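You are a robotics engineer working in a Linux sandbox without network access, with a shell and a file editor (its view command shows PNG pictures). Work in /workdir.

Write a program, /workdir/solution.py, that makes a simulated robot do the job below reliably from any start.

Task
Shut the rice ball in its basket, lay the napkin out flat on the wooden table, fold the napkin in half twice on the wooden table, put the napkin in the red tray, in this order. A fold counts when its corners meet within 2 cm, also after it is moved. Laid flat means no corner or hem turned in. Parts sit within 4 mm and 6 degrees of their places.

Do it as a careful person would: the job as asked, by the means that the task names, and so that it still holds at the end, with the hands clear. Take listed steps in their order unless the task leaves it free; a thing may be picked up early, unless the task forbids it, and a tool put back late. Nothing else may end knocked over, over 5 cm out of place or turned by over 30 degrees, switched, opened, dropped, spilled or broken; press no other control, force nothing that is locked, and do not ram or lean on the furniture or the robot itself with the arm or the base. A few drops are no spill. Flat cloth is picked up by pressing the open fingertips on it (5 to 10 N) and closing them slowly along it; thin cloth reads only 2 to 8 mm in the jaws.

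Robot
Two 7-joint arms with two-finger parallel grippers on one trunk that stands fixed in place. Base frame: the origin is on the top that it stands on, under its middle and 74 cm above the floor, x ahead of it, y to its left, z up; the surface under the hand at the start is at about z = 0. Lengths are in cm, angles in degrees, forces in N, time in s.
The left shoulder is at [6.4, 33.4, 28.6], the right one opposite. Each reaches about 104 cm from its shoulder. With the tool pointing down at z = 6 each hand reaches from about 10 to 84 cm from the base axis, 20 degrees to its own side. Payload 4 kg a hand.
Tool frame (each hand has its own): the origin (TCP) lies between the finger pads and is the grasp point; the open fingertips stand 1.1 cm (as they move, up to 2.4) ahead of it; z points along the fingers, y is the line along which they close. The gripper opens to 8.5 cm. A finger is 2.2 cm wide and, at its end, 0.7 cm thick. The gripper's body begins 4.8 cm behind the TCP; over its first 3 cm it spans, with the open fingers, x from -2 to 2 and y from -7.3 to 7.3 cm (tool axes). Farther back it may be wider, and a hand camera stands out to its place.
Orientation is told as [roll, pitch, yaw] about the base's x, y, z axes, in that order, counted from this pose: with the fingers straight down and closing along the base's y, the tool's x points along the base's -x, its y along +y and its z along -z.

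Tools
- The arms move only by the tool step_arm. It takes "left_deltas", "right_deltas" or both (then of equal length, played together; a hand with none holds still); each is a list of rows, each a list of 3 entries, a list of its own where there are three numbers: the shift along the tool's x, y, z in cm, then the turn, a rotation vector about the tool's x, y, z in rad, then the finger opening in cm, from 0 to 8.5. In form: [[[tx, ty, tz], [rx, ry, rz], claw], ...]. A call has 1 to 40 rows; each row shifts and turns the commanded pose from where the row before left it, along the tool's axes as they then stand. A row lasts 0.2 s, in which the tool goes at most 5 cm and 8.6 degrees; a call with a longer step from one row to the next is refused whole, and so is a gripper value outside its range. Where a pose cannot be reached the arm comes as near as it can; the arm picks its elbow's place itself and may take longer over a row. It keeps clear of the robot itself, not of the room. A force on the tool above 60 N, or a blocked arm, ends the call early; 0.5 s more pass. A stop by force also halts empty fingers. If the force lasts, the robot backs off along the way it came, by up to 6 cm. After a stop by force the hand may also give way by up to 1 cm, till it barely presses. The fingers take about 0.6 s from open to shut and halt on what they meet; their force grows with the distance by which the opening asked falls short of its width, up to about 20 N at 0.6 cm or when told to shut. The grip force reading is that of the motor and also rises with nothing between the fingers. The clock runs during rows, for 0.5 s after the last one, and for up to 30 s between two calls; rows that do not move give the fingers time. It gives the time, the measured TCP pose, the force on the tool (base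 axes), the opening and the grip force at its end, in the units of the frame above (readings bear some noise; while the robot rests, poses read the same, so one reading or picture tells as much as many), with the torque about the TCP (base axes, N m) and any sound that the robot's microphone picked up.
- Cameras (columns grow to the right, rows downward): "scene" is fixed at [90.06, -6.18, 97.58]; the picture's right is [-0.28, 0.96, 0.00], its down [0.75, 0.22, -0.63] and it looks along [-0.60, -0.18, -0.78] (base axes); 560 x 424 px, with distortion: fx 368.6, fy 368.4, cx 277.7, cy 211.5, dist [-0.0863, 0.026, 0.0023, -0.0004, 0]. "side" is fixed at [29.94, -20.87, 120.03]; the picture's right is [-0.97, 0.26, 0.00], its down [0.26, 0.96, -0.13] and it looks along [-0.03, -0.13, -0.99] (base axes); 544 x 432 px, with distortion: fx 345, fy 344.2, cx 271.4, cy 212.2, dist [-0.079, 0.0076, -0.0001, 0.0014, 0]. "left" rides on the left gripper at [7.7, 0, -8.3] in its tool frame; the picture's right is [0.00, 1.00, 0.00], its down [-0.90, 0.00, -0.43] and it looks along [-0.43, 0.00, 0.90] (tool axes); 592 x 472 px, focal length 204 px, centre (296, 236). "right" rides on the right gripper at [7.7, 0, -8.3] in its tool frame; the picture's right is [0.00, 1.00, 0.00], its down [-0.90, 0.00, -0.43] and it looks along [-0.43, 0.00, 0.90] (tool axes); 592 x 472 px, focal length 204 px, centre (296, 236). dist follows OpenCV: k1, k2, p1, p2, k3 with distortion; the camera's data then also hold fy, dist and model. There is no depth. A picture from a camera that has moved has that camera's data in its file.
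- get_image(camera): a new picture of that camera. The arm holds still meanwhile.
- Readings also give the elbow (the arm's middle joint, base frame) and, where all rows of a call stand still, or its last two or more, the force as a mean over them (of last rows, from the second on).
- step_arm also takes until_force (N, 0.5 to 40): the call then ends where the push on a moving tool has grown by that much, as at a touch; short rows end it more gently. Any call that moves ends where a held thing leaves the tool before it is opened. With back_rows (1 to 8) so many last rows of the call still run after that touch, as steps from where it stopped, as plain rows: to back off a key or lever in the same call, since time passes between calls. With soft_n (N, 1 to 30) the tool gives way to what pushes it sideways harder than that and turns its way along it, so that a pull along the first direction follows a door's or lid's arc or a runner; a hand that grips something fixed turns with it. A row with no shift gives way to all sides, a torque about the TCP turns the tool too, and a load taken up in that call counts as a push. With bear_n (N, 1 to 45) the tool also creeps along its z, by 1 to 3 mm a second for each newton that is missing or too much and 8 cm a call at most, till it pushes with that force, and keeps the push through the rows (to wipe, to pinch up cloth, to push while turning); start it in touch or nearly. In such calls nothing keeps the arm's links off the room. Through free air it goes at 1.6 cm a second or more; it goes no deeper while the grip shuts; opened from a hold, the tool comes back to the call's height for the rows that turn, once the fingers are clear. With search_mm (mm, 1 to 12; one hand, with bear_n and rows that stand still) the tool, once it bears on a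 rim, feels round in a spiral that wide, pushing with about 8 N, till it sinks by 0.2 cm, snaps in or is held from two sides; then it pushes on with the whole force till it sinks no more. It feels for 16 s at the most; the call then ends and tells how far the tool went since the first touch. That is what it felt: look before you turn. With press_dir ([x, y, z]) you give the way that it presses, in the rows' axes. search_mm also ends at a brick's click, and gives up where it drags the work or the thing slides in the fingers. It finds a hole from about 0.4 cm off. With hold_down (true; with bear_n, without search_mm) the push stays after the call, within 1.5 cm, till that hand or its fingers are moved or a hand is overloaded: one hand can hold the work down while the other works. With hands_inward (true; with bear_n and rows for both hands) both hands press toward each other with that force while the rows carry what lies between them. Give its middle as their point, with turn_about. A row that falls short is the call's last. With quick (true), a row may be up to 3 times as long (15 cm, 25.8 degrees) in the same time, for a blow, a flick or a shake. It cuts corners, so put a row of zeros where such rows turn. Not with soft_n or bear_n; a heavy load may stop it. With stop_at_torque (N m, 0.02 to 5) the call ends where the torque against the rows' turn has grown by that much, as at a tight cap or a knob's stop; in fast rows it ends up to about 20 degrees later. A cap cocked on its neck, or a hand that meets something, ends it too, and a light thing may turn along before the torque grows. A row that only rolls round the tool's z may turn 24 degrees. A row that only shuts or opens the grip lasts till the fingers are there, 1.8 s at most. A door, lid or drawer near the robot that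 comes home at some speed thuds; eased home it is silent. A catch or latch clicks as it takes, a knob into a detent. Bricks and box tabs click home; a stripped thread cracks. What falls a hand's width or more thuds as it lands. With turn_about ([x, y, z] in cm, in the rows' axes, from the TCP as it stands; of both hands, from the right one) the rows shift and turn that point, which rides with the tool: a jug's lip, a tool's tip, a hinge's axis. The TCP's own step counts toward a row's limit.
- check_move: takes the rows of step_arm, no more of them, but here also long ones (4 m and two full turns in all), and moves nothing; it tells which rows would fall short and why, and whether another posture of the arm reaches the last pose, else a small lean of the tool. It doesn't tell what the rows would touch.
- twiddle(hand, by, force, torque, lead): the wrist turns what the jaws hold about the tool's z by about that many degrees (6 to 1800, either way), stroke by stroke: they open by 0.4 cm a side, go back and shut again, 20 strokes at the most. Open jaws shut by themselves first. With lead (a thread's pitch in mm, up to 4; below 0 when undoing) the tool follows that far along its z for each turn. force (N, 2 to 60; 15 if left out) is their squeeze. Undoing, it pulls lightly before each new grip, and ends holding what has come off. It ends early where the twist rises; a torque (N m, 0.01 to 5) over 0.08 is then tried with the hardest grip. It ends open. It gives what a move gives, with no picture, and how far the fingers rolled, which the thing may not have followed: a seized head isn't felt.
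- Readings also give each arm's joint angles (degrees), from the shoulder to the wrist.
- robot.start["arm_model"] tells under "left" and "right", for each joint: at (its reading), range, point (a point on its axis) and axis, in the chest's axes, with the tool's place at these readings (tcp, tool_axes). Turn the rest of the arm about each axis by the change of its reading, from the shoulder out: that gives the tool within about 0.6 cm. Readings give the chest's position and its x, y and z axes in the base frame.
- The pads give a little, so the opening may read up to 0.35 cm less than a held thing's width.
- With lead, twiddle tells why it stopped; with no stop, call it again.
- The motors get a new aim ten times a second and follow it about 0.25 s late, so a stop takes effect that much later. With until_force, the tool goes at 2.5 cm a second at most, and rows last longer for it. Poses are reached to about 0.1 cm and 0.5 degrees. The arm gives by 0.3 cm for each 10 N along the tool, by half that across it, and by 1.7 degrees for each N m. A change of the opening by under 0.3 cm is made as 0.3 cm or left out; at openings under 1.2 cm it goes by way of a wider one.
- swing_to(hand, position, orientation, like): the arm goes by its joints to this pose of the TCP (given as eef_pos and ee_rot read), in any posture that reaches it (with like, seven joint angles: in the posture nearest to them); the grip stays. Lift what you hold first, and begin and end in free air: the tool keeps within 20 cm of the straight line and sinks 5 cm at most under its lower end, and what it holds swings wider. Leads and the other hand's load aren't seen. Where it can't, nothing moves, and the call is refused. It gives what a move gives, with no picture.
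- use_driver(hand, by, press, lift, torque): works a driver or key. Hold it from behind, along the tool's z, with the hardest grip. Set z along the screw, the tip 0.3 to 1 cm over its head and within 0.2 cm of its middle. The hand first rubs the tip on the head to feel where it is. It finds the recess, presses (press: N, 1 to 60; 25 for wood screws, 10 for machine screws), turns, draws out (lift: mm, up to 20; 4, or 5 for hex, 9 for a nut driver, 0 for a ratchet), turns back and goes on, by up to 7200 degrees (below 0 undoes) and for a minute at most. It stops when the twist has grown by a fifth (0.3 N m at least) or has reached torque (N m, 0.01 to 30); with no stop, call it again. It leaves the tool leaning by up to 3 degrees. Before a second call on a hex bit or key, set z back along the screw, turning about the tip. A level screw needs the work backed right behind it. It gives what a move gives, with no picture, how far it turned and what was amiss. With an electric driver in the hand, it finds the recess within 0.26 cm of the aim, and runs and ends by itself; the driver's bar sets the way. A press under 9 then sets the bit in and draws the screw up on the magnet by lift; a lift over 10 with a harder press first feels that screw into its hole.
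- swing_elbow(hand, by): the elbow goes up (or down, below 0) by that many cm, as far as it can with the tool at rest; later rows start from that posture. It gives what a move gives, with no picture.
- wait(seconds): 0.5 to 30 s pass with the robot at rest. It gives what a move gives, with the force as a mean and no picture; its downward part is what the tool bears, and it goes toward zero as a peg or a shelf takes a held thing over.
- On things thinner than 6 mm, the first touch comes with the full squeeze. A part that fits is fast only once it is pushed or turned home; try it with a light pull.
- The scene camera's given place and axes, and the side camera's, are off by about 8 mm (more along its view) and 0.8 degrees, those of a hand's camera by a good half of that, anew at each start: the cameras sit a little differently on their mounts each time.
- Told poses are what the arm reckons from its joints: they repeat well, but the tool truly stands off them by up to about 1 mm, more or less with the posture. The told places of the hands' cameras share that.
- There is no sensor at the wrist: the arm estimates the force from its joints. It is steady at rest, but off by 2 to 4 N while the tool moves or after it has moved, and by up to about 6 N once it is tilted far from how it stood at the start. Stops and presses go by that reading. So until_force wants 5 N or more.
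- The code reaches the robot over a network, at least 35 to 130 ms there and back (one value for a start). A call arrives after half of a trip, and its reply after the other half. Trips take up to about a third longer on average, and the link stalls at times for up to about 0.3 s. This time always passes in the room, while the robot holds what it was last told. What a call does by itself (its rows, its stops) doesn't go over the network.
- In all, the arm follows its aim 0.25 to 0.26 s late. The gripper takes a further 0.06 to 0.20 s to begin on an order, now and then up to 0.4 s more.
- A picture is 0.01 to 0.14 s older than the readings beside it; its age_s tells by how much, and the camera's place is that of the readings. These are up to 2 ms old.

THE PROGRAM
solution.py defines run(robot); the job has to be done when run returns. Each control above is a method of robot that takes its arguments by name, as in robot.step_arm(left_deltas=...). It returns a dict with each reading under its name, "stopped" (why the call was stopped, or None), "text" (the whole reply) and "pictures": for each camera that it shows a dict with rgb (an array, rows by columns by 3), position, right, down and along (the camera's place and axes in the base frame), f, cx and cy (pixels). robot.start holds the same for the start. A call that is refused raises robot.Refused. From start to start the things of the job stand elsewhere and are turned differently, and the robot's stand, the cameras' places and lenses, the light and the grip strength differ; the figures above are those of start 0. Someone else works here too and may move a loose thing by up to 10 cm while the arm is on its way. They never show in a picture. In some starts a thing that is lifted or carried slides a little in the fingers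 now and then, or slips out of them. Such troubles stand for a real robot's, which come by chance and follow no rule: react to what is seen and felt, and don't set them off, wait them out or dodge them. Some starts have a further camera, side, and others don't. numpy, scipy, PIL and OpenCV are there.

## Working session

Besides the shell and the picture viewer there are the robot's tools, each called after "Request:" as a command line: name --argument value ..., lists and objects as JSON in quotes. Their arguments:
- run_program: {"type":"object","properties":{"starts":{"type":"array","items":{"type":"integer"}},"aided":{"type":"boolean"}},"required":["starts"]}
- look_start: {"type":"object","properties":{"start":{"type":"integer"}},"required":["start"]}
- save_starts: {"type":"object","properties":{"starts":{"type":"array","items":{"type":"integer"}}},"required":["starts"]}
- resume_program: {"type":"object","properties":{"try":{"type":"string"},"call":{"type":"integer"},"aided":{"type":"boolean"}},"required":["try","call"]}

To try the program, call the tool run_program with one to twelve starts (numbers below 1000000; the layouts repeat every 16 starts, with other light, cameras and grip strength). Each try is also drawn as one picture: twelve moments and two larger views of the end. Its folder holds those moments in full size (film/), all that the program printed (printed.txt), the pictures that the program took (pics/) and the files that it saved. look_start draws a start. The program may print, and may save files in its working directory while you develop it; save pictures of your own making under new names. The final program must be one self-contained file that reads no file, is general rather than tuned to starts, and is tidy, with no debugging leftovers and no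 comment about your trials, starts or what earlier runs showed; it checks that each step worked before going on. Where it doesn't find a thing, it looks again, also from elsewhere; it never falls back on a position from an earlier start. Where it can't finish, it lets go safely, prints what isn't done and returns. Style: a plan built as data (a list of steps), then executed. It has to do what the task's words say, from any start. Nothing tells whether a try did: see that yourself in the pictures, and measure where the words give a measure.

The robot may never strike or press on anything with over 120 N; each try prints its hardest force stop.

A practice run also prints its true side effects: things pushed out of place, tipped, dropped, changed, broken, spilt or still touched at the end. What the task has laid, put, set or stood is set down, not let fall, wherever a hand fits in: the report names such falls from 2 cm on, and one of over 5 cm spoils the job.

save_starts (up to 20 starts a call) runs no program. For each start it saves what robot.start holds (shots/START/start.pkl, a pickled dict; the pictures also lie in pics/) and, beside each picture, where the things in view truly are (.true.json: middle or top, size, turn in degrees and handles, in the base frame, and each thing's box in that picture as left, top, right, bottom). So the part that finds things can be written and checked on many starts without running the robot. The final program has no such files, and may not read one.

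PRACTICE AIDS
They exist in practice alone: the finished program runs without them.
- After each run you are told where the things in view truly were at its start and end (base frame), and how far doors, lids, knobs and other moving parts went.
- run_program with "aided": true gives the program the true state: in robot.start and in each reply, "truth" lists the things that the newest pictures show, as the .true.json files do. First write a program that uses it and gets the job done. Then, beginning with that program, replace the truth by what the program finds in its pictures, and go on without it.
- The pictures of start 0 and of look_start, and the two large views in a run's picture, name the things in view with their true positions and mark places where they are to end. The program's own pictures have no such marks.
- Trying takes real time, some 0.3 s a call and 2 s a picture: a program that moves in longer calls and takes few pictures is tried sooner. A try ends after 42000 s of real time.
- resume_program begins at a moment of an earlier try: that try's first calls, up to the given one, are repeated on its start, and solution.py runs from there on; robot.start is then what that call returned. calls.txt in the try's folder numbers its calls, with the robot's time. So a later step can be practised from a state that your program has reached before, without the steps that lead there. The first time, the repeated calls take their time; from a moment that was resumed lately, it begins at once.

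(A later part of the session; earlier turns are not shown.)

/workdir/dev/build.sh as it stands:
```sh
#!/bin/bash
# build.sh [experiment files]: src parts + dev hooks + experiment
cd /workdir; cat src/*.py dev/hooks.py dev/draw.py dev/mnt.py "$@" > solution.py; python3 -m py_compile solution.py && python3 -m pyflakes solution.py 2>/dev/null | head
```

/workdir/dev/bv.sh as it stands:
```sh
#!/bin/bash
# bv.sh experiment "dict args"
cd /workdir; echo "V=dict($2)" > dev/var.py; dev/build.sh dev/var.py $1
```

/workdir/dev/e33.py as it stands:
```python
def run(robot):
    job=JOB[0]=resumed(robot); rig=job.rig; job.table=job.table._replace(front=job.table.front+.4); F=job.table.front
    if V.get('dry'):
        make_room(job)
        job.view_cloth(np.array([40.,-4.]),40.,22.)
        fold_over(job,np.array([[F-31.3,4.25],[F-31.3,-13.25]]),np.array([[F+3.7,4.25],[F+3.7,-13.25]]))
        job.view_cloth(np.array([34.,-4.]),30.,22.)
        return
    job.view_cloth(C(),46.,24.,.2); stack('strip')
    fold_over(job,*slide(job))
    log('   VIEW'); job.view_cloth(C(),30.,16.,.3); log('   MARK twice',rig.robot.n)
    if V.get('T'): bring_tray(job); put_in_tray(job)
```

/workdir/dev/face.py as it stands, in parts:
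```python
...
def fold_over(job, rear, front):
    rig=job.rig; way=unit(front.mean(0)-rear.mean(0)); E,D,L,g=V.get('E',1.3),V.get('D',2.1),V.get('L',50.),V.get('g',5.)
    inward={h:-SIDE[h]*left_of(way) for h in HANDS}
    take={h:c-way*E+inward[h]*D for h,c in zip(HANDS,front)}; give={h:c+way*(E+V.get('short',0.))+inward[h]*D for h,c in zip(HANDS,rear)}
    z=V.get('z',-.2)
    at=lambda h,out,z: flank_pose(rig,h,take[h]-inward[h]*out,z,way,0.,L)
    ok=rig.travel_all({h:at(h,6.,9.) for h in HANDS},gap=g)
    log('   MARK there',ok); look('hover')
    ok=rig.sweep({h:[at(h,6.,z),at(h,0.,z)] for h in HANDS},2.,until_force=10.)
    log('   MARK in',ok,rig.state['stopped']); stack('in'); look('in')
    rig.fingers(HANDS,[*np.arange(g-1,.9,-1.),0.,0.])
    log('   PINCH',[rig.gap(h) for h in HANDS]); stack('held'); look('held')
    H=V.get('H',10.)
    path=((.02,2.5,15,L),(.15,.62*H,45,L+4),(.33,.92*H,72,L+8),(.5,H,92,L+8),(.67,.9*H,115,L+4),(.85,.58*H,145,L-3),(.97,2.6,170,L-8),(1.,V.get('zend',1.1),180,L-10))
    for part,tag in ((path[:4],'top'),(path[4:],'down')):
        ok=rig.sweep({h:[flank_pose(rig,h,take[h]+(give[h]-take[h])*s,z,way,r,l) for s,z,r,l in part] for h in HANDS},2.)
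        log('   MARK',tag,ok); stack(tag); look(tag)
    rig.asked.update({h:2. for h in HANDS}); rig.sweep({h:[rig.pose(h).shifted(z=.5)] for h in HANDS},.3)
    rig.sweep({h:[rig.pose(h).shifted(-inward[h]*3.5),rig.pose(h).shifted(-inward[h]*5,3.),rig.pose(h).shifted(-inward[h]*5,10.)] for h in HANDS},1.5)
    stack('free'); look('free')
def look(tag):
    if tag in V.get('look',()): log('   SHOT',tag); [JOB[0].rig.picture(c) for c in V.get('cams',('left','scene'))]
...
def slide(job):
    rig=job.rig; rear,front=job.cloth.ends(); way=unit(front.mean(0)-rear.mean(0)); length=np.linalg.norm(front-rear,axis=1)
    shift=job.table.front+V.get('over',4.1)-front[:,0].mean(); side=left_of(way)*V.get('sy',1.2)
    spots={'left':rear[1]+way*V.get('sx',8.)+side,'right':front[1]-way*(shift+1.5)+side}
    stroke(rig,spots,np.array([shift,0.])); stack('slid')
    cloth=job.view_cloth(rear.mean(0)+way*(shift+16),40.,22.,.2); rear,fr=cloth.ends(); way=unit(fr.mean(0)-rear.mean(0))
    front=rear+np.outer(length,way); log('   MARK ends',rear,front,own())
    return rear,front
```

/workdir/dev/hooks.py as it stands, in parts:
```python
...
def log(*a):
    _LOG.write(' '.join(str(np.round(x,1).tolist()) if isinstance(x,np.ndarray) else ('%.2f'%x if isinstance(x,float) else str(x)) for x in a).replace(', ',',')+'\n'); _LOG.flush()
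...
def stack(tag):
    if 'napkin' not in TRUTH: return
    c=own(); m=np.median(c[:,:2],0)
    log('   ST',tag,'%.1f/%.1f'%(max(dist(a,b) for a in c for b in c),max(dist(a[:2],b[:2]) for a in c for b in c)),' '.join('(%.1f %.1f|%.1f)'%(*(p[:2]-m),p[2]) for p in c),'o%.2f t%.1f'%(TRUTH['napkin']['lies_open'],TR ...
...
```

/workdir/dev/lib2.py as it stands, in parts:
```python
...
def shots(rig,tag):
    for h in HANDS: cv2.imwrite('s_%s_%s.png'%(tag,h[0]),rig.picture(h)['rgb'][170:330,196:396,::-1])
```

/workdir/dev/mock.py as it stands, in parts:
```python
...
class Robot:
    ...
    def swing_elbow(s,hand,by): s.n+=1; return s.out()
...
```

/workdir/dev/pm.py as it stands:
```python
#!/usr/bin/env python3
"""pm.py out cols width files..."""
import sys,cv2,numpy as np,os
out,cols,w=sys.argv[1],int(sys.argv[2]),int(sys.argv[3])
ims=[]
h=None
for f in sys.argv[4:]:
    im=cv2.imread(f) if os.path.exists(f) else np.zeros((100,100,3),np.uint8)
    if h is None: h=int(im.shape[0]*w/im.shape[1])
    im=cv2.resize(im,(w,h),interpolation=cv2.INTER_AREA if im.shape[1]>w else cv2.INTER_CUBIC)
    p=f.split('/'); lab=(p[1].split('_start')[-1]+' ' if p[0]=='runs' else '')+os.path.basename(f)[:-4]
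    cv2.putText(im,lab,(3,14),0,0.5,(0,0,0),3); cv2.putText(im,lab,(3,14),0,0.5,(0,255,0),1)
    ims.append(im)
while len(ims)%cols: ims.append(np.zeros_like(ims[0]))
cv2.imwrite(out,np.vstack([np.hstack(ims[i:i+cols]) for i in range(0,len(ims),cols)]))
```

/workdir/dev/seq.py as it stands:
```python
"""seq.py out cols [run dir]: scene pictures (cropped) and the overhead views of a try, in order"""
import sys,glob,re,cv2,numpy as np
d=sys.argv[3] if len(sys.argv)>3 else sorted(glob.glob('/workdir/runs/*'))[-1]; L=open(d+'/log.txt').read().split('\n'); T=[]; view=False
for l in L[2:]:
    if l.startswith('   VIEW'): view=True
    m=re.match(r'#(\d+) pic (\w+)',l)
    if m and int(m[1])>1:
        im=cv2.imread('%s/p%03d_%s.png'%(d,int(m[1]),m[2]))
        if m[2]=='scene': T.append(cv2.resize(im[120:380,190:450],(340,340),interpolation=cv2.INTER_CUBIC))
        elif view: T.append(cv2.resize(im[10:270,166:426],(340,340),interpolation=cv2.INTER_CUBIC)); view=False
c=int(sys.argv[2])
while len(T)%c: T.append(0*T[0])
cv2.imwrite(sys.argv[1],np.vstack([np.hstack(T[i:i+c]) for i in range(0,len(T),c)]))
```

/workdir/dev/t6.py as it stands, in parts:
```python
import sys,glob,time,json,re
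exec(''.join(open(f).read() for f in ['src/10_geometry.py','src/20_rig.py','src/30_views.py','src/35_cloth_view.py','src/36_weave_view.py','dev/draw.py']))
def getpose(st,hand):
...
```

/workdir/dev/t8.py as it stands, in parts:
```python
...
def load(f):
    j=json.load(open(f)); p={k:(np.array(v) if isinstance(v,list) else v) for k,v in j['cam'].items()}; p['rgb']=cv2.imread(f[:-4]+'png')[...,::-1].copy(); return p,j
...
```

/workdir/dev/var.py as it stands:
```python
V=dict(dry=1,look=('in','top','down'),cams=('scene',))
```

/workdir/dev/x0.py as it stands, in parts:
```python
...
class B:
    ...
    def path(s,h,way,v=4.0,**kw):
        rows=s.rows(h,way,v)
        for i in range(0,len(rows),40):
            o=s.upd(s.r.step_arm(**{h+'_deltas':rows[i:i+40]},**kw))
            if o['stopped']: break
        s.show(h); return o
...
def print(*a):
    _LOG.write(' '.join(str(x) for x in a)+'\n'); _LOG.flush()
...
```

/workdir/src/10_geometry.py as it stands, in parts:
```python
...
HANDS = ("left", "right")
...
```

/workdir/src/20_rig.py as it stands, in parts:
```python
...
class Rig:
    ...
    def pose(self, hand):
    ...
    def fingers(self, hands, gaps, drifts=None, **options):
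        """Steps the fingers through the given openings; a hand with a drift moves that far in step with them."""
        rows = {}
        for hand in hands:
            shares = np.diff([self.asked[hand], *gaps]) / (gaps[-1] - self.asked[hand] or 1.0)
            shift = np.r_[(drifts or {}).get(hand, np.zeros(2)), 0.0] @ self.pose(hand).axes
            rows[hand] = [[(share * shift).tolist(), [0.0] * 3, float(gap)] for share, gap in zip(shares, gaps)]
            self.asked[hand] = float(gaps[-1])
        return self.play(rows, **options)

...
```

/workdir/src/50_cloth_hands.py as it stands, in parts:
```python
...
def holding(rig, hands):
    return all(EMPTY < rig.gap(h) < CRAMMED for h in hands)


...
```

```bash
cd /workdir && d=$(ls -d runs/* | tail -1); sed -n '/MARK there/,$p' $d/log.txt | grep -E '^#.*(step|swing)|MARK' | cut -c1-250; grep -B6 'MARK there' $d/log.txt | cut -c1-200;  python3 dev/seq.py v/a.png 3
```

```text
   MARK there True
#20 t=49.9 step_ L [58.3,4.0,1.3] [-50,0,0] g5.01/0 F[0,0,0] el[43,31,49] j7=-129 R [58.2,-12.9,1.3] [50,0,0] g5.01/0 F[1,-2,0] el[43,-36,49] j7=-126 
   MARK in True None
#22 t=52.4 step_ L [58.3,4.0,1.4] [-50,0,0] g0.00/23 F[0,-1,0] el[43,31,49] j7=-129 R [58.2,-13.0,1.3] [50,0,0] g0.00/25 F[1,-2,-1] el[43,-36,49] j7=-126 
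#23 t=55.8 step_ L [42.1,4.4,11.3] [3,-58,-94] g0.00/23 F[1,-2,0] el[36,42,56] j7=-16 R [42.1,-13.4,11.3] [-3,-58,94] g0.00/25 F[1,-3,-1] el[33,-48,57] j7=-21 
   MARK top True
#25 t=59.3 step_ L [26.2,3.7,3.0] [40,-9,177] g0.00/23 F[-1,-1,0] el[38,30,56] j7=93 R [26.4,-12.6,2.9] [-41,-13,-175] g0.00/25 F[1,-2,0] el[37,-50,52] j7=52 
   MARK down True
#27 t=61.3 step_ L [26.3,3.7,3.4] [40,-9,177] g2.00/0 F[-1,-1,-1] el[37,31,57] j7=91 R [26.4,-12.6,3.4] [-41,-13,-175] g2.00/0 F[1,-2,-1] el[36,-49,53] j7=51 
#28 t=64.2 step_ L [26.2,8.7,13.5] [40,-9,177] g2.00/0 F[0,-2,0] el[24,35,67] j7=48 R [26.5,-17.7,13.4] [-41,-13,-176] g2.00/0 F[0,-2,-1] el[23,-44,65] j7=39 
#29 t=66.5 step_ L [37.0,27.0,24.1] [0,0,-180] g2.00/0 F[-1,-1,0] el[10,32,71] j7=-10 
#30 t=72.2 swing R [26.8,-4.0,21.3] [0,3,-180] g2.00/0 F[0,-1,1] el[11,-26,70] j7=-58 
#31 t=73.2 step_ R [26.7,-4.0,21.3] [0,3,-180] g2.00/0 F[0,-1,1] el[11,-26,70] j7=-58 
#15 t=31.2 step_ R [40.1,3.2,31.3] [0,3,90] g8.52/0 F[0,0,1] el[19,-19,66] j7=-138 
#16 pic right
   NAP v01 [[21.2,-77.9,0.1],[23.5,-87.3,1.8],[14.1,-89.0,0.1],[4.7,-68.6,0.4]] 0.31 top 5.60
#17 t=35.1 step_ R [58.3,-19.0,10.6] [50,0,0] g5.01/0 F[1,-3,0] el[39,-39,55] j7=-132 
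#18 t=42.1 swing L [58.3,10.0,10.6] [-50,0,0] g2.48/0 F[0,-2,0] el[39,34,55] j7=-135 
#19 t=43.4 step_ L [58.3,10.0,10.5] [-50,0,0] g5.01/0 F[0,-2,0] el[39,34,55] j7=-135 
   MARK there True
```

View /workdir/v/a.png

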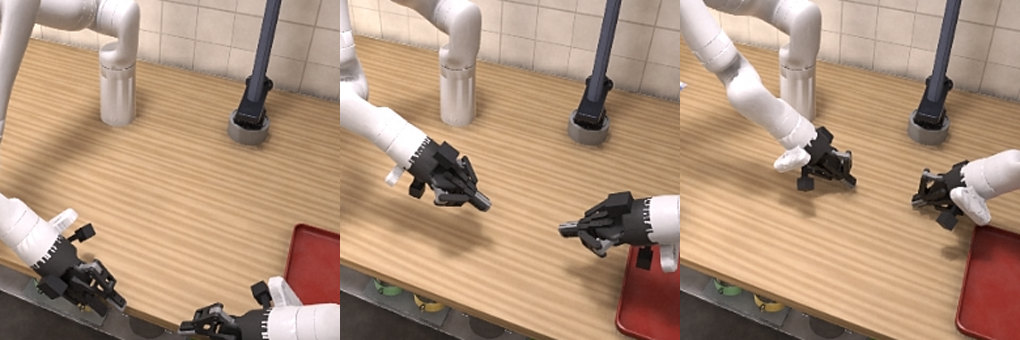

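```bash
cd /workdir && dev/bv.sh /tmp/x.py "look=('hover','in','held','top','down','free'),cams=('left','scene')"; cat dev/st.sh
```

```text
#!/bin/bash
cd /workdir; for d in $(ls -d runs/* | tail -${1:-1}); do echo "== ${d#runs/}"; grep -hE "^   (ST|MARK|PINCH|MISS|ERR)|!!|REFUSED" $d/log.txt | grep -v "mean force" | sed -E 's/^ +//; s/^ST //; s/ bias.*//; s/^(#[0-9]+).*!!/\1/' | cut -c1-130; grep -A30 Traceback $d/printed.txt | tail -4; done
```

Request:
resume_program --try "058_start140" --call 146 --aided true

```text
start 140: the program ran to its end; ended at 349 s after 36 calls; force stops 0; side effects: rice tray was pushed out of place; picture: runs/060_start140/film.png
truly, at the start (base frame, cm): rice basket middle [50.1, -47.3, 4.0], turned -20.0 degrees; sticky rice ball middle [38.7, -60.2, 2.9], turned 66.0 degrees; woven lid middle [41.2, -76.9, 3.6], turned 2.0 degrees; napkin middle [16.5, -79.9, 1.7], its own corners [[21.2, -77.9, 0.1], [23.5, -87.3, 1.8], [14.1, -89.0, 0.1], [4.7, -68.6, 0.4]], 31% lying open; wooden table top [16.5, -22.5, 0.0], turned -90.0 degrees; rice tray top [38.4, 3.4, 0.4], turned 89.0 degrees; red tray middle [38.4, 3.4, 1.0], turned 89.0 degrees; rice board middle [46.2, -66.9, 0.5], turned 96.0 degrees
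truly, at the end (base frame, cm): rice basket middle [50.5, -47.9, 4.0], turned -18.0 degrees; sticky rice ball middle [51.1, -48.3, 5.6], turned 71.0 degrees; woven lid middle [50.4, -48.0, 7.6], turned 3.0 degrees; napkin middle [32.7, -4.8, 0.3], its own corners [[24.7, 3.1, 0.5], [24.8, 2.1, 1.1], [26.3, 2.9, 1.9], [24.1, 3.2, 0.1]], 26% lying open; wooden table top [16.5, -22.5, 0.0], turned -90.0 degrees; rice tray top [39.2, 27.5, 0.4], turned 90.0 degrees; red tray middle [39.2, 27.5, 1.0], turned 90.0 degrees
```

```bash
cd /workdir; dev/st.sh; d=$(ls -d runs/* | tail -1); python3 dev/pm.py v/a.png 3 400 $(grep -A1 SHOT $d/log.txt | grep -oE '^#[0-9]+' | tr -d '#' | while read n; do printf "$d/p%03d_left.png " $n; done); python3 dev/seq.py v/b.png 4
```

```text
== 060_start140
strip 36.1/36.1 (-17.3 -0.4|1.1) (17.9 0.0|0.5) (17.3 -0.1|0.1) (-18.2 0.0|0.1) o0.50 t1.1
slid 35.6/35.6 (-16.6 -0.5|1.1) (18.1 0.3|-1.4) (16.5 0.1|-1.9) (-17.5 -0.1|0.1) o0.49 t1.1
MARK ends [[24.4,4.1],[24.4,-13.4]] [[60.0,4.7],[59.4,-12.8]] [[24.6,3.4,1.1],[59.3,4.2,-1.4],[57.7,4.1,-1.9],[23.7,3.8,0.1]]
MARK there True
MARK in True None
in 35.5/35.5 (-16.6 -0.5|1.1) (18.0 0.3|-1.4) (16.5 0.1|-1.9) (-17.5 -0.1|0.1) o0.50 t1.1
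PINCH [0.2,0.29]
held 34.0/34.0 (-16.2 0.1|1.1) (16.8 -0.1|0.0) (16.1 -0.5|-0.4) (-17.2 0.6|0.1) o0.49 t1.7
MARK top True
top 20.2/17.8 (-8.4 0.1|1.1) (8.4 -0.1|9.7) (8.5 -0.4|8.8) (-9.3 0.6|0.1) o0.32 t11.5
MARK down True
down 3.1/3.0 (-0.6 0.4|0.9) (0.7 -0.3|1.4) (1.2 -0.8|0.8) (-1.4 0.7|0.1) o0.25 t2.4
free 2.9/2.2 (-0.1 0.1|0.5) (0.1 -0.9|1.1) (1.6 -0.1|1.9) (-0.6 0.2|0.1) o0.26 t2.1
MARK twice 36
```

View /workdir/v/a.png

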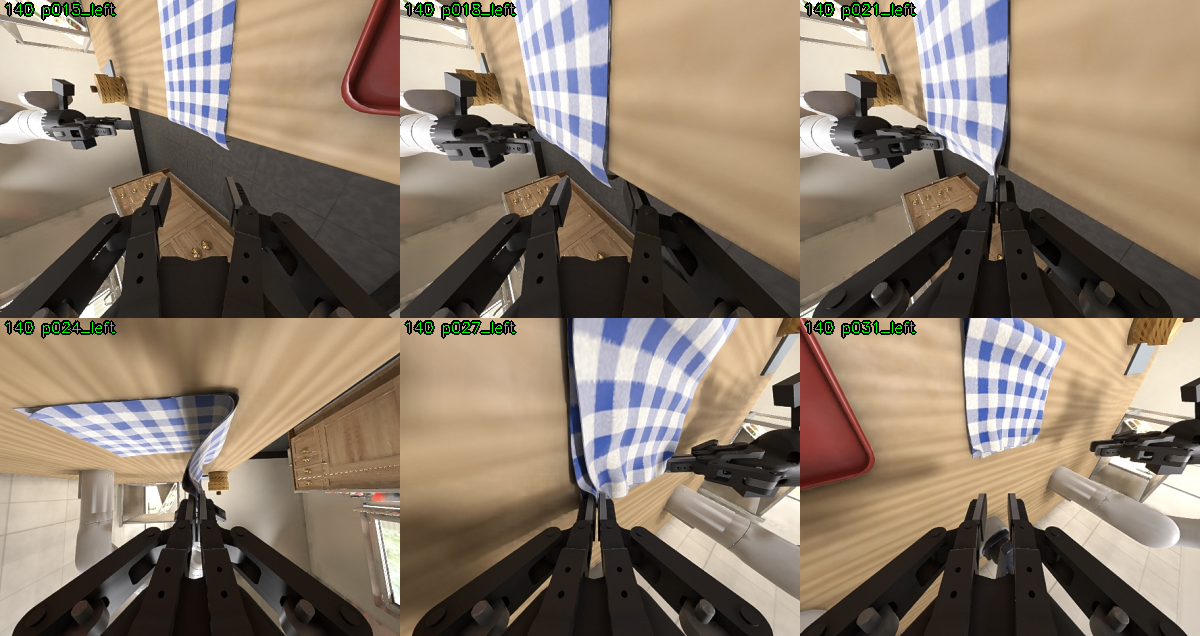

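View /workdir/v/b.png

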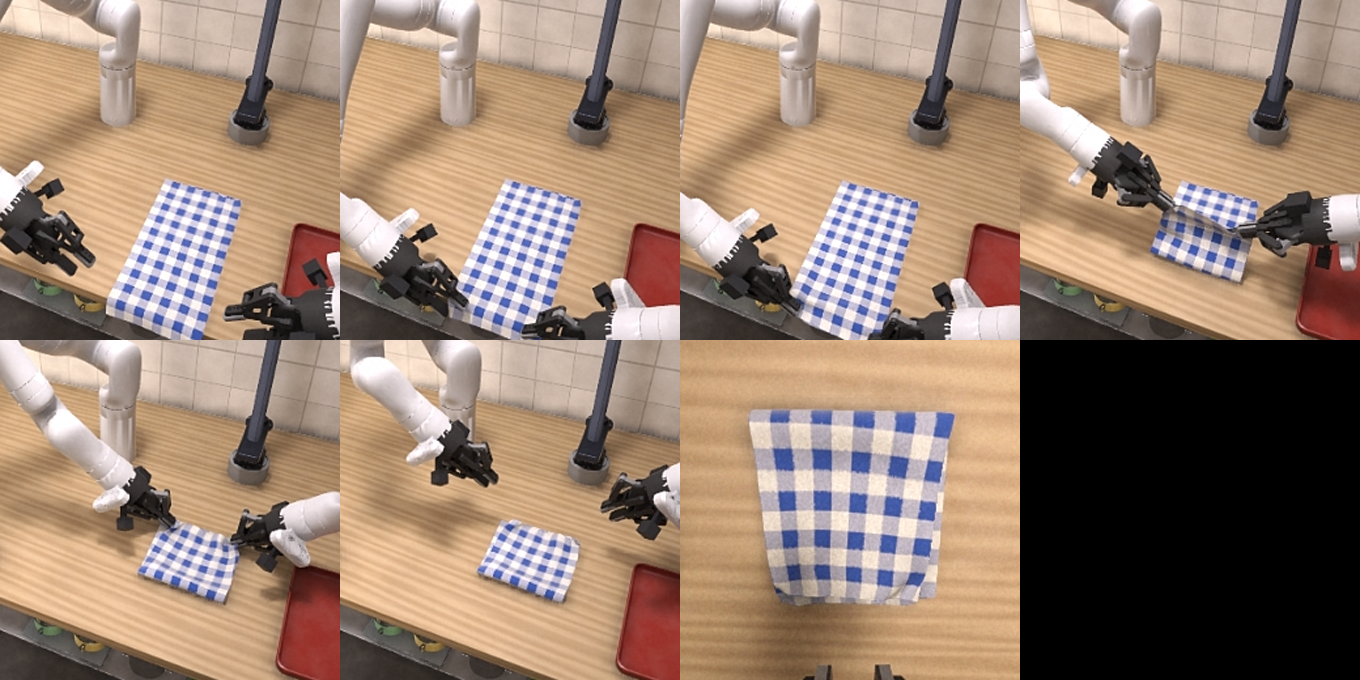

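```bash
cd /workdir && python3 - <<'E'
s=open('src/20_rig.py').read()
s=s.replace("shift = np.r_[(drifts or {}).get(hand, np.zeros(2)), 0.0] @ self.pose(hand).axes","shift = np.r_[(drifts or {}).get(hand, np.zeros(2)), 0.0][:3] @ self.pose(hand).axes")
open('src/20_rig.py','w').write(s)
s=open('dev/face.py').read()
s=s.replace("V.get('E',1.3)","V.get('E',3.)").replace("V.get('g',5.)","V.get('g',7.)").replace("V.get('over',4.1)","V.get('over',5.5)").replace("z=V.get('z',-.2)","z=V.get('z',-1.)")
s=s.replace("rig.fingers(HANDS,[*np.arange(g-1,.9,-1.),0.,0.])","rig.fingers(HANDS,[*np.arange(g-1,.9,-1.),0.,0.],{h:np.array([0,0,-.1-z]) for h in HANDS})\n    for h in HANDS: take[h]=take[h]-inward[h]*V.get('sp',.4); give[h]=give[h]-inward[h]*V.get('sp',.4)")
s=s.replace("for part,tag in ((path[:4],'top'),(path[4:],'down')):","for part,tag in ((path[:2],'a'),(path[2:4],'top'),(path[4:6],'b'),(path[6:],'down')):")
s=s.replace("log('   MARK',tag,ok); stack(tag); look(tag)","log('   MARK',tag,ok,[np.round(rig.state[h+'_elbow'][1]) for h in HANDS]); stack(tag); look(tag)\n        if rig.state['left_elbow'][1]>V.get('el',34.) and tag!='down': rig.state=rig.robot.swing_elbow(hand='left',by=20.); log('   MARK el',rig.state['left_elbow'],rig.pose('left').tips)")
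open('dev/face.py','w').write(s)
E
cat > dev/bx.sh <<'E'
#!/bin/bash
# bx.sh "files" "vars"
cd /workdir; cat $1 > /tmp/x.py; dev/bv.sh /tmp/x.py "$2"
E
cat > dev/shots.sh <<'E'
#!/bin/bash
# shots.sh out cols width : the pictures that follow SHOT lines in the last try
cd /workdir; d=$(ls -d runs/* | tail -1); python3 dev/pm.py $1 $2 $3 $(grep -A1 SHOT $d/log.txt | grep -E '^#[0-9]+ pic' | tr -d '#' | while read n x c; do printf "$d/p%03d_$c.png " $n; done)
E
chmod +x dev/bx.sh dev/shots.sh; dev/bx.sh "dev/face.py dev/e33.py" "look=('in','held','down'),cams=('left',),T=1"
```

```text
(no output)
```

Request:
resume_program --try "058_start140" --call 146 --aided true

```text
start 140: the program ran to its end; ended at 404 s after 75 calls; force stops 0; side effects: rice tray was pushed out of place; picture: runs/061_start140/film.png
truly, at the start (base frame, cm): rice basket middle [50.1, -47.3, 4.0], turned -20.0 degrees; sticky rice ball middle [38.7, -60.2, 2.9], turned 66.0 degrees; woven lid middle [41.2, -76.9, 3.6], turned 2.0 degrees; napkin middle [16.5, -79.9, 1.7], its own corners [[21.2, -77.9, 0.1], [23.5, -87.3, 1.8], [14.1, -89.0, 0.1], [4.7, -68.6, 0.4]], 31% lying open; wooden table top [16.5, -22.5, 0.0], turned -90.0 degrees; rice tray top [38.4, 3.4, 0.4], turned 89.0 degrees; red tray middle [38.4, 3.4, 1.0], turned 89.0 degrees; rice board middle [46.2, -66.9, 0.5], turned 96.0 degrees
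truly, at the end (base frame, cm): rice basket middle [50.5, -47.9, 4.0], turned -18.0 degrees; woven lid middle [50.4, -48.0, 7.6], turned 3.0 degrees; napkin middle [35.4, 19.3, 1.3], its own corners [[26.8, 19.5, 0.1], [51.5, 27.0, 0.5], [51.2, 27.7, 0.5], [24.5, 18.7, 0.1]], 36% lying open; wooden table top [16.5, -22.5, 0.0], turned -90.0 degrees; rice tray top [39.5, 21.0, 0.4], turned 90.0 degrees; red tray middle [39.5, 21.0, 1.0], turned 90.0 degrees
```

```bash
cd /workdir; dev/st.sh; d=$(ls -d runs/* | tail -1); python3 dev/pm.py v/a.png 3 400 $(grep -A1 -E 'SHOT (in|held|down)' $d/log.txt | grep -oE '^#[0-9]+' | tr -d '#' | while read n; do printf "$d/p%03d_left.png " $n; done) $(ls $d/v*.png | sed -n '3p;$p') $(ls $d/p*scene.png | tail -1)
```

```text
== 061_start140
strip 36.1/36.1 (-17.3 -0.4|1.1) (17.9 0.0|0.5) (17.3 -0.1|0.1) (-18.2 0.0|0.1) o0.50 t1.1
slid 33.6/33.4 (-15.6 -0.6|1.1) (16.8 0.1|-3.7) (15.6 0.1|-3.2) (-16.6 -0.1|0.1) o0.47 t1.1
MARK ends [[25.9,4.2],[25.7,-13.1]] [[61.5,4.5],[60.7,-12.9]] [[26.1,3.5,1.1],[58.5,4.2,-3.7],[57.4,4.2,-3.2],[25.1,4.0,0.1]]
MARK there True
#15 stopped in row 6 (right hand): the force on the tool changed by as much as was asked; the commanded pose now lies on the row's
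MARK in False stopped in row 6 (right hand): the force on the tool changed by as much as was asked; the commanded pose now lies on
in 33.6/33.4 (-15.6 -0.6|1.1) (16.8 0.1|-3.7) (15.6 0.1|-3.2) (-16.6 -0.1|0.1) o0.47 t1.1
PINCH [0.0,0.0]
held 33.6/33.4 (-15.6 -0.6|1.1) (16.8 0.1|-3.7) (15.6 0.1|-3.2) (-16.6 -0.1|0.1) o0.47 t1.1
MARK a True [np.float64(36.0),np.float64(-42.0)]
a 33.6/33.4 (-15.6 -0.6|1.1) (16.8 0.1|-3.7) (15.6 0.1|-3.2) (-16.6 -0.1|0.1) o0.47 t1.1
#20 left hand out of reach,approached as far as the arm can: row 1
MARK el [39.49,30.69,53.9] [54.1,2.8,6.2]
MARK top True [np.float64(34.0),np.float64(-49.0)]
top 33.6/33.4 (-15.6 -0.6|1.1) (16.8 0.1|-3.7) (15.6 0.1|-3.2) (-16.6 -0.1|0.1) o0.47 t1.1
#22 left hand out of reach,approached as far as the arm can: row 1
MARK el [36.11,34.3,58.0] [43.7,2.7,10.0]
MARK b True [np.float64(30.0),np.float64(-57.0)]
b 33.6/33.4 (-15.6 -0.6|1.1) (16.8 0.1|-3.7) (15.6 0.1|-3.2) (-16.6 -0.1|0.1) o0.47 t1.1
MARK down True [np.float64(24.0),np.float64(-53.0)]
down 33.6/33.4 (-15.6 -0.6|1.1) (16.8 0.1|-3.7) (15.6 0.1|-3.2) (-16.6 -0.1|0.1) o0.47 t1.1
free 33.5/33.3 (-15.6 -0.3|1.1) (16.7 0.1|-3.7) (15.6 0.1|-3.2) (-16.6 -0.1|0.1) o0.47 t1.1
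MARK twice 31
MARK corner right [0.1,-0.4]
PINCH [0.23]
MARK corner left [0.1,-0.0]
PINCH [0.33]
pinched 31.7/31.7 (-14.3 0.6|1.0) (16.2 -1.5|-0.6) (14.3 -0.6|-1.2) (-15.4 0.8|0.1) o0.39 t3.8
lifted 26.8/26.6 (-12.1 0.4|1.0) (13.4 -1.0|2.7) (12.1 -0.4|2.7) (-13.2 0.6|0.1) o0.34 t8.3
hung 23.0/17.1 (-1.5 -7.2|0.1) (2.8 7.2|15.5) (1.5 7.8|15.4) (-3.5 -8.7|0.1) o0.16 t21.3
MARK held [0.33,0.23]
laid 28.1/28.1 (-12.1 -3.9|0.1) (12.5 3.9|0.8) (12.0 4.3|0.5) (-14.2 -4.7|0.1) o0.33 t4.3
#69 right hand out of reach,approached as far as the arm can: row 6 (row 6: the arm would meet the other arm; short by 2.5 cm and 
#70 swing_to REFUSED it found no way there; nothing moved
#71 left hand out of reach,approached as far as the arm can: row 1
#73 right hand out of reach,approached as far as the arm can: row 3 (row 3: the arm would meet the other arm; short by 1.0 cm and 
#74 left hand out of reach,approached as far as the arm can: row 1 (row 1: the arm would meet the other arm; short by 0.7 cm and 1
tray 28.2/28.2 (-12.2 -3.8|0.1) (12.5 3.8|0.5) (12.2 4.4|0.5) (-14.5 -4.6|0.1) o0.36 t4.0
```

View /workdir/v/a.png

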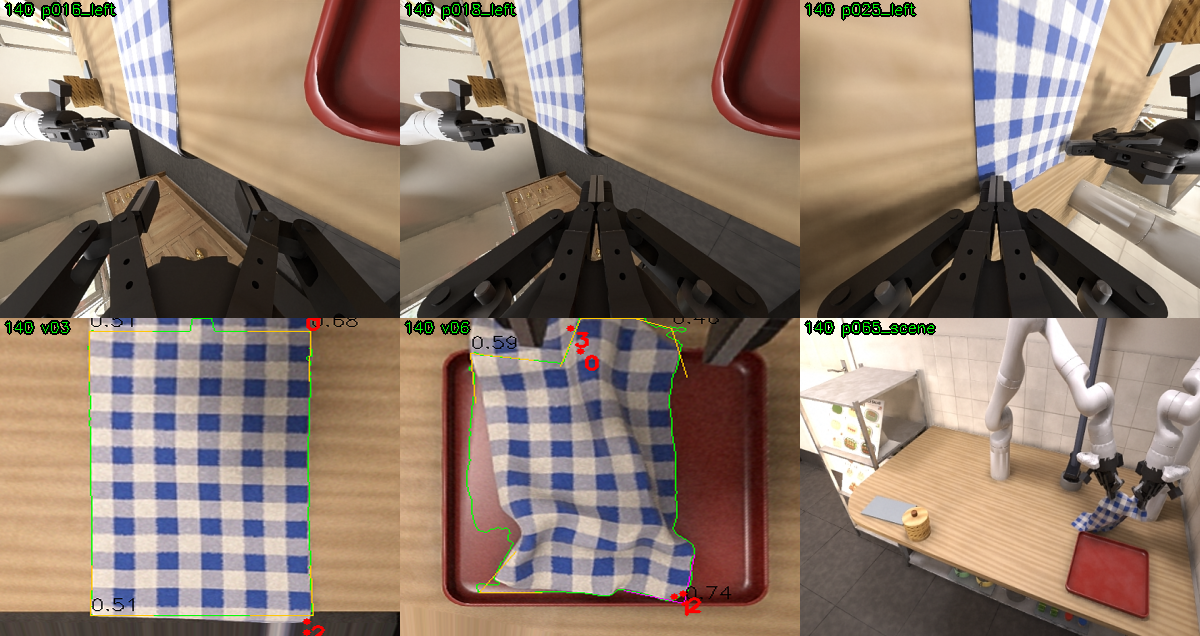

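```bash
cd /workdir && grep -E '^#1[45] ' runs/061_start140/log.txt | cut -c1-170; sed -n '/^def find_table/,/^$/p;/^class Table/,/^class/p' src/32_things_view.py src/30_views.py | head -60; python3 - <<'E'
s=open('/workdir/dev/face.py').read()
s=s.replace("V.get('E',3.)","V.get('E',2.)").replace("V.get('g',7.)","V.get('g',6.)").replace("V.get('over',5.5)","V.get('over',3.3)").replace("z=V.get('z',-1.)","z=V.get('z',-.5)").replace("V.get('L',50.)","V.get('L',40.)")
s=s.replace("path=((.02,2.5,15,L),(.15,.62*H,45,L+4),(.33,.92*H,72,L+8),(.5,H,92,L+8),(.67,.9*H,115,L+4),(.85,.58*H,145,L-3),(.97,2.6,170,L-8),(1.,V.get('zend',1.1),180,L-10))",
"M=V.get('M',52.); path=((.02,2.5,15,L),(.15,.62*H,45,(L+M)/2),(.33,.92*H,72,M),(.5,H,92,M),(.67,.9*H,115,M),(.85,.58*H,145,M-4),(.97,2.6,170,44),(1.,V.get('zend',1.1),180,42))")
s=s.replace("[np.round(rig.state[h+'_elbow'][1]) for h in HANDS]); stack(tag)","[round(rig.state[h+'_elbow'][1]) for h in HANDS]); tag in 'down' and stack(tag)")
s=s.replace("    H=V.get","    if not holding(rig,HANDS): raise SystemExit\n    H=V.get").replace("raise SystemExit","return")
s=s.replace("front=rear+np.outer(length,way)","front=rear+np.outer(length*0+35.1,way)")
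open('/workdir/dev/face.py','w').write(s)
s=open('/workdir/dev/e33.py').read()
s=s.replace("if V.get('T'):","if V.get('T') and job.cloth.area<400:")
open('/workdir/dev/e33.py','w').write(s)
E
dev/bx.sh "dev/face.py dev/e33.py" "look=('in','held','down'),cams=('left',),T=1"
```

```text
#14 t=309.3 step_ L [58.5,10.3,10.6] [-50,0,0] g7.05/0 F[0,-2,-1] el[39,34,55] j7=-136 
#15 t=313.4 step_ L [58.5,10.1,2.5] [-50,0,0] g7.05/0 F[1,-2,-3] el[42,34,50] j7=-127 R [57.7,-18.7,3.0] [50,0,0] g7.09/0 F[1,-1,0] el[42,-40,50] j7=-126 !! stopped in ro
class Table(namedtuple("Table", "front left")):
    """The x of the table's front edge and the y of its left end."""

    @property
    def right(self):
        return self.left - TABLE_LENGTH

    def holds(self, places, margin=0.0):
        x, y = places[..., 0], places[..., 1]
        return (x < self.front + margin) & (y < self.left + margin) & (y > self.right - margin)

    def wood(self, picture):
        """Warmth, redness and light of the bare top in a picture."""
        view = TopView(picture, picture["position"], 30.0, 0.0, 0.5)
        top = view.seen & self.holds(view.grid) & (view.warmth > 0.2) & (view.redness < 0.5)
        if not top.any():
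            raise Failed("the table is not in view")
        return [np.median(layer[top]) for layer in (view.warmth, view.redness, view.light)]


def find_table(picture):
def find_table(picture):
    """The table's edges, seen from above its front left part."""
    """The table's edges, seen from above its front left part."""
    view = TopView(picture, picture["position"], 50.0, 0.0, 0.25)
    view = TopView(picture, picture["position"], 50.0, 0.0, 0.25)
    ahead, across = np.moveaxis(view.grid - picture["position"][:2], -1, 0)
    ahead, across = np.moveaxis(view.grid - picture["position"][:2], -1, 0)
    under = (abs(ahead + 3.0) < 12.0) & (abs(across) < 30.0) & (view.redness < 0.5)
    under = (abs(ahead + 3.0) < 12.0) & (abs(across) < 30.0) & (view.redness < 0.5)
    warmth, light = np.percentile(view.warmth[under], 60), np.median(view.light[under])
    warmth, light = np.percentile(view.warmth[under], 60), np.median(view.light[under])
    wood = view.seen & (view.warmth > warmth - 0.2) & (view.light > 0.55 * light)
    wood = view.seen & (view.warmth > warmth - 0.2) & (view.light > 0.55 * light)
    top = filled_part(view.morph(view.morph(wood, cv2.MORPH_OPEN, 0.5), cv2.MORPH_CLOSE, 1.0), under)
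    top = filled_part(view.morph(view.morph(wood, cv2.MORPH_OPEN, 0.5), cv2.MORPH_CLOSE, 1.0), under)
    fronts = np.where(top, view.grid[..., 0], -1e3).max(0)[abs(across[0] + 4.0) < 20.0]
    fronts = np.where(top, view.grid[..., 0], -1e3).max(0)[abs(across[0] + 4.0) < 20.0]
    ends = np.where(top, view.grid[..., 1], -1e3).max(1)[abs(ahead[:, 0] + 2.0) < 9.0]
    ends = np.where(top, view.grid[..., 1], -1e3).max(1)[abs(ahead[:, 0] + 2.0) < 9.0]
    edges = np.array([np.median(fronts), np.median(ends)])
    edges = np.array([np.median(fronts), np.median(ends)])
    steady = min(np.mean(abs(fronts - edges[0]) < 1.0), np.mean(abs(ends - edges[1]) < 1.0)) > 0.5
    steady = min(np.mean(abs(fronts - edges[0]) < 1.0), np.mean(abs(ends - edges[1]) < 1.0)) > 0.5
    return Table(*(edges - 0.6)) if steady and abs(edges - picture["position"][:2]).max() < 42.0 else None
    return Table(*(edges - 0.6)) if steady and abs(edges - picture["position"][:2]).max() < 42.0 else None



def find_tray(picture, table, centre, half):
    view = TopView(picture, centre, half, TRAY_RIM, 0.15)
    red = view.seen & table.holds(view.grid, 6.0) & (view.redness > table.wood(picture)[1] + 0.4)
    red = filled_part(view.morph(red, cv2.MORPH_CLOSE, 0.6), red)
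    if red.sum() < 100:
        return None
    middle, sides, turn = cv2.minAreaRect(view.outline(red).astype(np.float32))
    return Tray(np.array(middle), wrap(turn, 90.0)) if np.abs(np.subtract(sides, TRAY)).max() < 2.0 else None


def find_ball(picture, table, centre, half, foot=BOARD / 2):
```

Request:
resume_program --try "058_start140" --call 146 --aided true

```text
start 140: the program ran to its end; ended at 321 s after 20 calls; force stops 0; side effects: rice tray was pushed out of place; picture: runs/062_start140/film.png
truly, at the start (base frame, cm): rice basket middle [50.1, -47.3, 4.0], turned -20.0 degrees; sticky rice ball middle [38.7, -60.2, 2.9], turned 66.0 degrees; woven lid middle [41.2, -76.9, 3.6], turned 2.0 degrees; napkin middle [16.5, -79.9, 1.7], its own corners [[21.2, -77.9, 0.1], [23.5, -87.3, 1.8], [14.1, -89.0, 0.1], [4.7, -68.6, 0.4]], 31% lying open; wooden table top [16.5, -22.5, 0.0], turned -90.0 degrees; rice tray top [38.4, 3.4, 0.4], turned 89.0 degrees; red tray middle [38.4, 3.4, 1.0], turned 89.0 degrees; rice board middle [46.2, -66.9, 0.5], turned 96.0 degrees
truly, at the end (base frame, cm): rice basket middle [50.5, -47.9, 4.0], turned -18.0 degrees; woven lid middle [50.4, -48.0, 7.6], turned 3.0 degrees; napkin middle [40.9, -4.4, 0.1], its own corners [[23.9, 3.4, 1.1], [58.8, 4.3, -0.7], [57.5, 4.1, -1.3], [23.0, 3.9, 0.1]], 51% lying open; wooden table top [16.5, -22.5, 0.0], turned -90.0 degrees; rice tray top [39.2, 27.5, 0.4], turned 90.0 degrees; red tray middle [39.2, 27.5, 1.0], turned 90.0 degrees
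```

```bash
cd /workdir; dev/st.sh; d=$(ls -d runs/* | tail -1); python3 dev/pm.py v/a.png 3 400 $(grep -A1 -E 'SHOT (in|held|down)' $d/log.txt | grep -oE '^#[0-9]+' | tr -d '#' | while read n; do printf "$d/p%03d_left.png " $n; done) $(ls $d/v*.png | sed -n '3p;$p') $(ls $d/p*scene.png | tail -1)
```

```text
== 062_start140
strip 36.1/36.1 (-17.3 -0.4|1.1) (17.9 0.0|0.5) (17.3 -0.1|0.1) (-18.2 0.0|0.1) o0.50 t1.1
slid 35.8/35.8 (-16.8 -0.6|1.1) (18.1 0.3|-0.7) (16.8 0.1|-1.3) (-17.7 -0.1|0.1) o0.51 t1.1
MARK ends [[23.6,4.0],[23.7,-13.4]] [[58.7,4.6],[58.8,-12.8]] [[23.9,3.4,1.1],[58.8,4.3,-0.7],[57.5,4.1,-1.3],[23.0,3.9,0.1]]
MARK there True
#15 stopped in row 6 (right hand): the force on the tool changed by as much as was asked; the commanded pose now lies on the row's
MARK in False stopped in row 6 (right hand): the force on the tool changed by as much as was asked; the commanded pose now lies on
in 35.8/35.8 (-16.8 -0.6|1.1) (18.1 0.3|-0.7) (16.8 0.1|-1.3) (-17.7 -0.1|0.1) o0.51 t1.1
PINCH [0.0,0.0]
held 35.8/35.8 (-16.8 -0.6|1.1) (18.1 0.3|-0.7) (16.8 0.1|-1.3) (-17.7 -0.1|0.1) o0.51 t1.1
MARK twice 20
```

View /workdir/v/a.png

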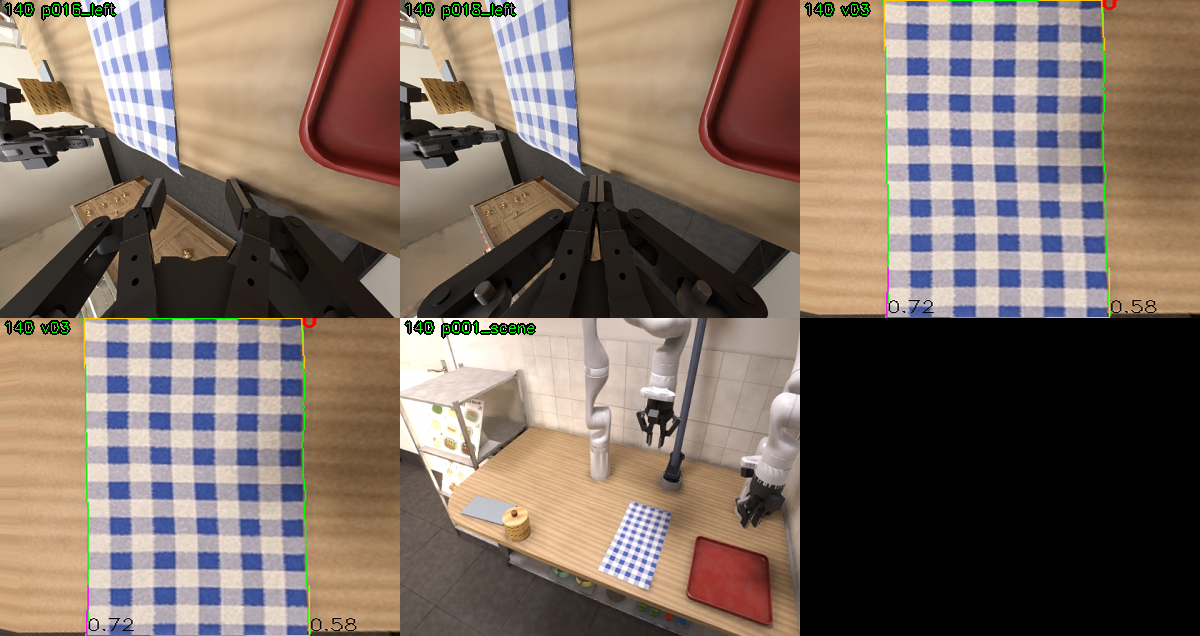

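```bash
cd /workdir && grep -E '^#1[5] ' runs/062_start140/log.txt | cut -c1-150; python3 - <<'E'
import cv2,numpy as np
T=[]
for n in (18,21,24,27):
    im=cv2.imread('runs/060_start140/p%03d_left.png'%n); T.append(cv2.resize(im[190:320,221:371],(330,286),interpolation=cv2.INTER_CUBIC))
U=[]
for n,(x,y) in ((19,(255,345)),(22,(255,345)),(25,(320,270)),(28,(335,250))):
    im=cv2.imread('runs/060_start140/p%03d_scene.png'%n); 
    if n<23: x,y=320,365
    U.append(cv2.resize(im[y-43:y+43,x-50:x+50],(330,286),interpolation=cv2.INTER_CUBIC))
cv2.imwrite('v/a.png',np.vstack([np.hstack(T),np.hstack(U)]))
E
grep -E '^#(17|20) ' runs/060_start140/log.txt | cut -c1-150; grep -A3 -E '^#(17|20) ' runs/060_start140/log.txt | grep NAP; python3 -c "
import json
for n in (18,21,24,27): print(json.load(open('runs/060_start140/p%03d_left.json'%n))['truth']['napkin']['own_corners'])"
```

```text
#15 t=313.6 step_ L [56.6,10.0,3.5] [-40,0,1] g6.04/0 F[1,-3,0] el[40,32,54] j7=-137 R [56.9,-18.3,3.5] [40,0,1] g6.04/0 F[0,0,1] el[40,-37,53] j7=-13
#17 t=315.3 step_ L [58.7,4.5,1.4] [-50,0,1] g5.01/0 F[-1,-2,-1] el[43,32,49] j7=-129 R [58.1,-12.6,1.3] [50,0,1] g5.04/0 F[1,-3,0] el[43,-37,48] j7=-
#20 t=327.1 step_ L [58.7,4.4,1.4] [-50,0,1] g0.20/27 F[-1,-5,1] el[43,31,49] j7=-129 R [58.1,-12.6,1.4] [50,0,1] g0.29/7 F[3,-2,3] el[43,-37,48] j7=-
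[[24.6, 3.4, 1.1], [59.2, 4.2, -1.4], [57.7, 4.1, -1.9], [23.7, 3.8, 0.1]]
[[25.3, 2.9, 1.1], [58.3, 2.7, 0.0], [57.6, 2.3, -0.4], [24.3, 3.4, 0.1]]
[[25.2, 2.8, 1.1], [42.0, 2.5, 9.7], [42.1, 2.3, 8.8], [24.3, 3.3, 0.1]]
[[24.9, 2.9, 0.9], [26.2, 2.2, 1.4], [26.7, 1.7, 0.8], [24.1, 3.2, 0.1]]
```

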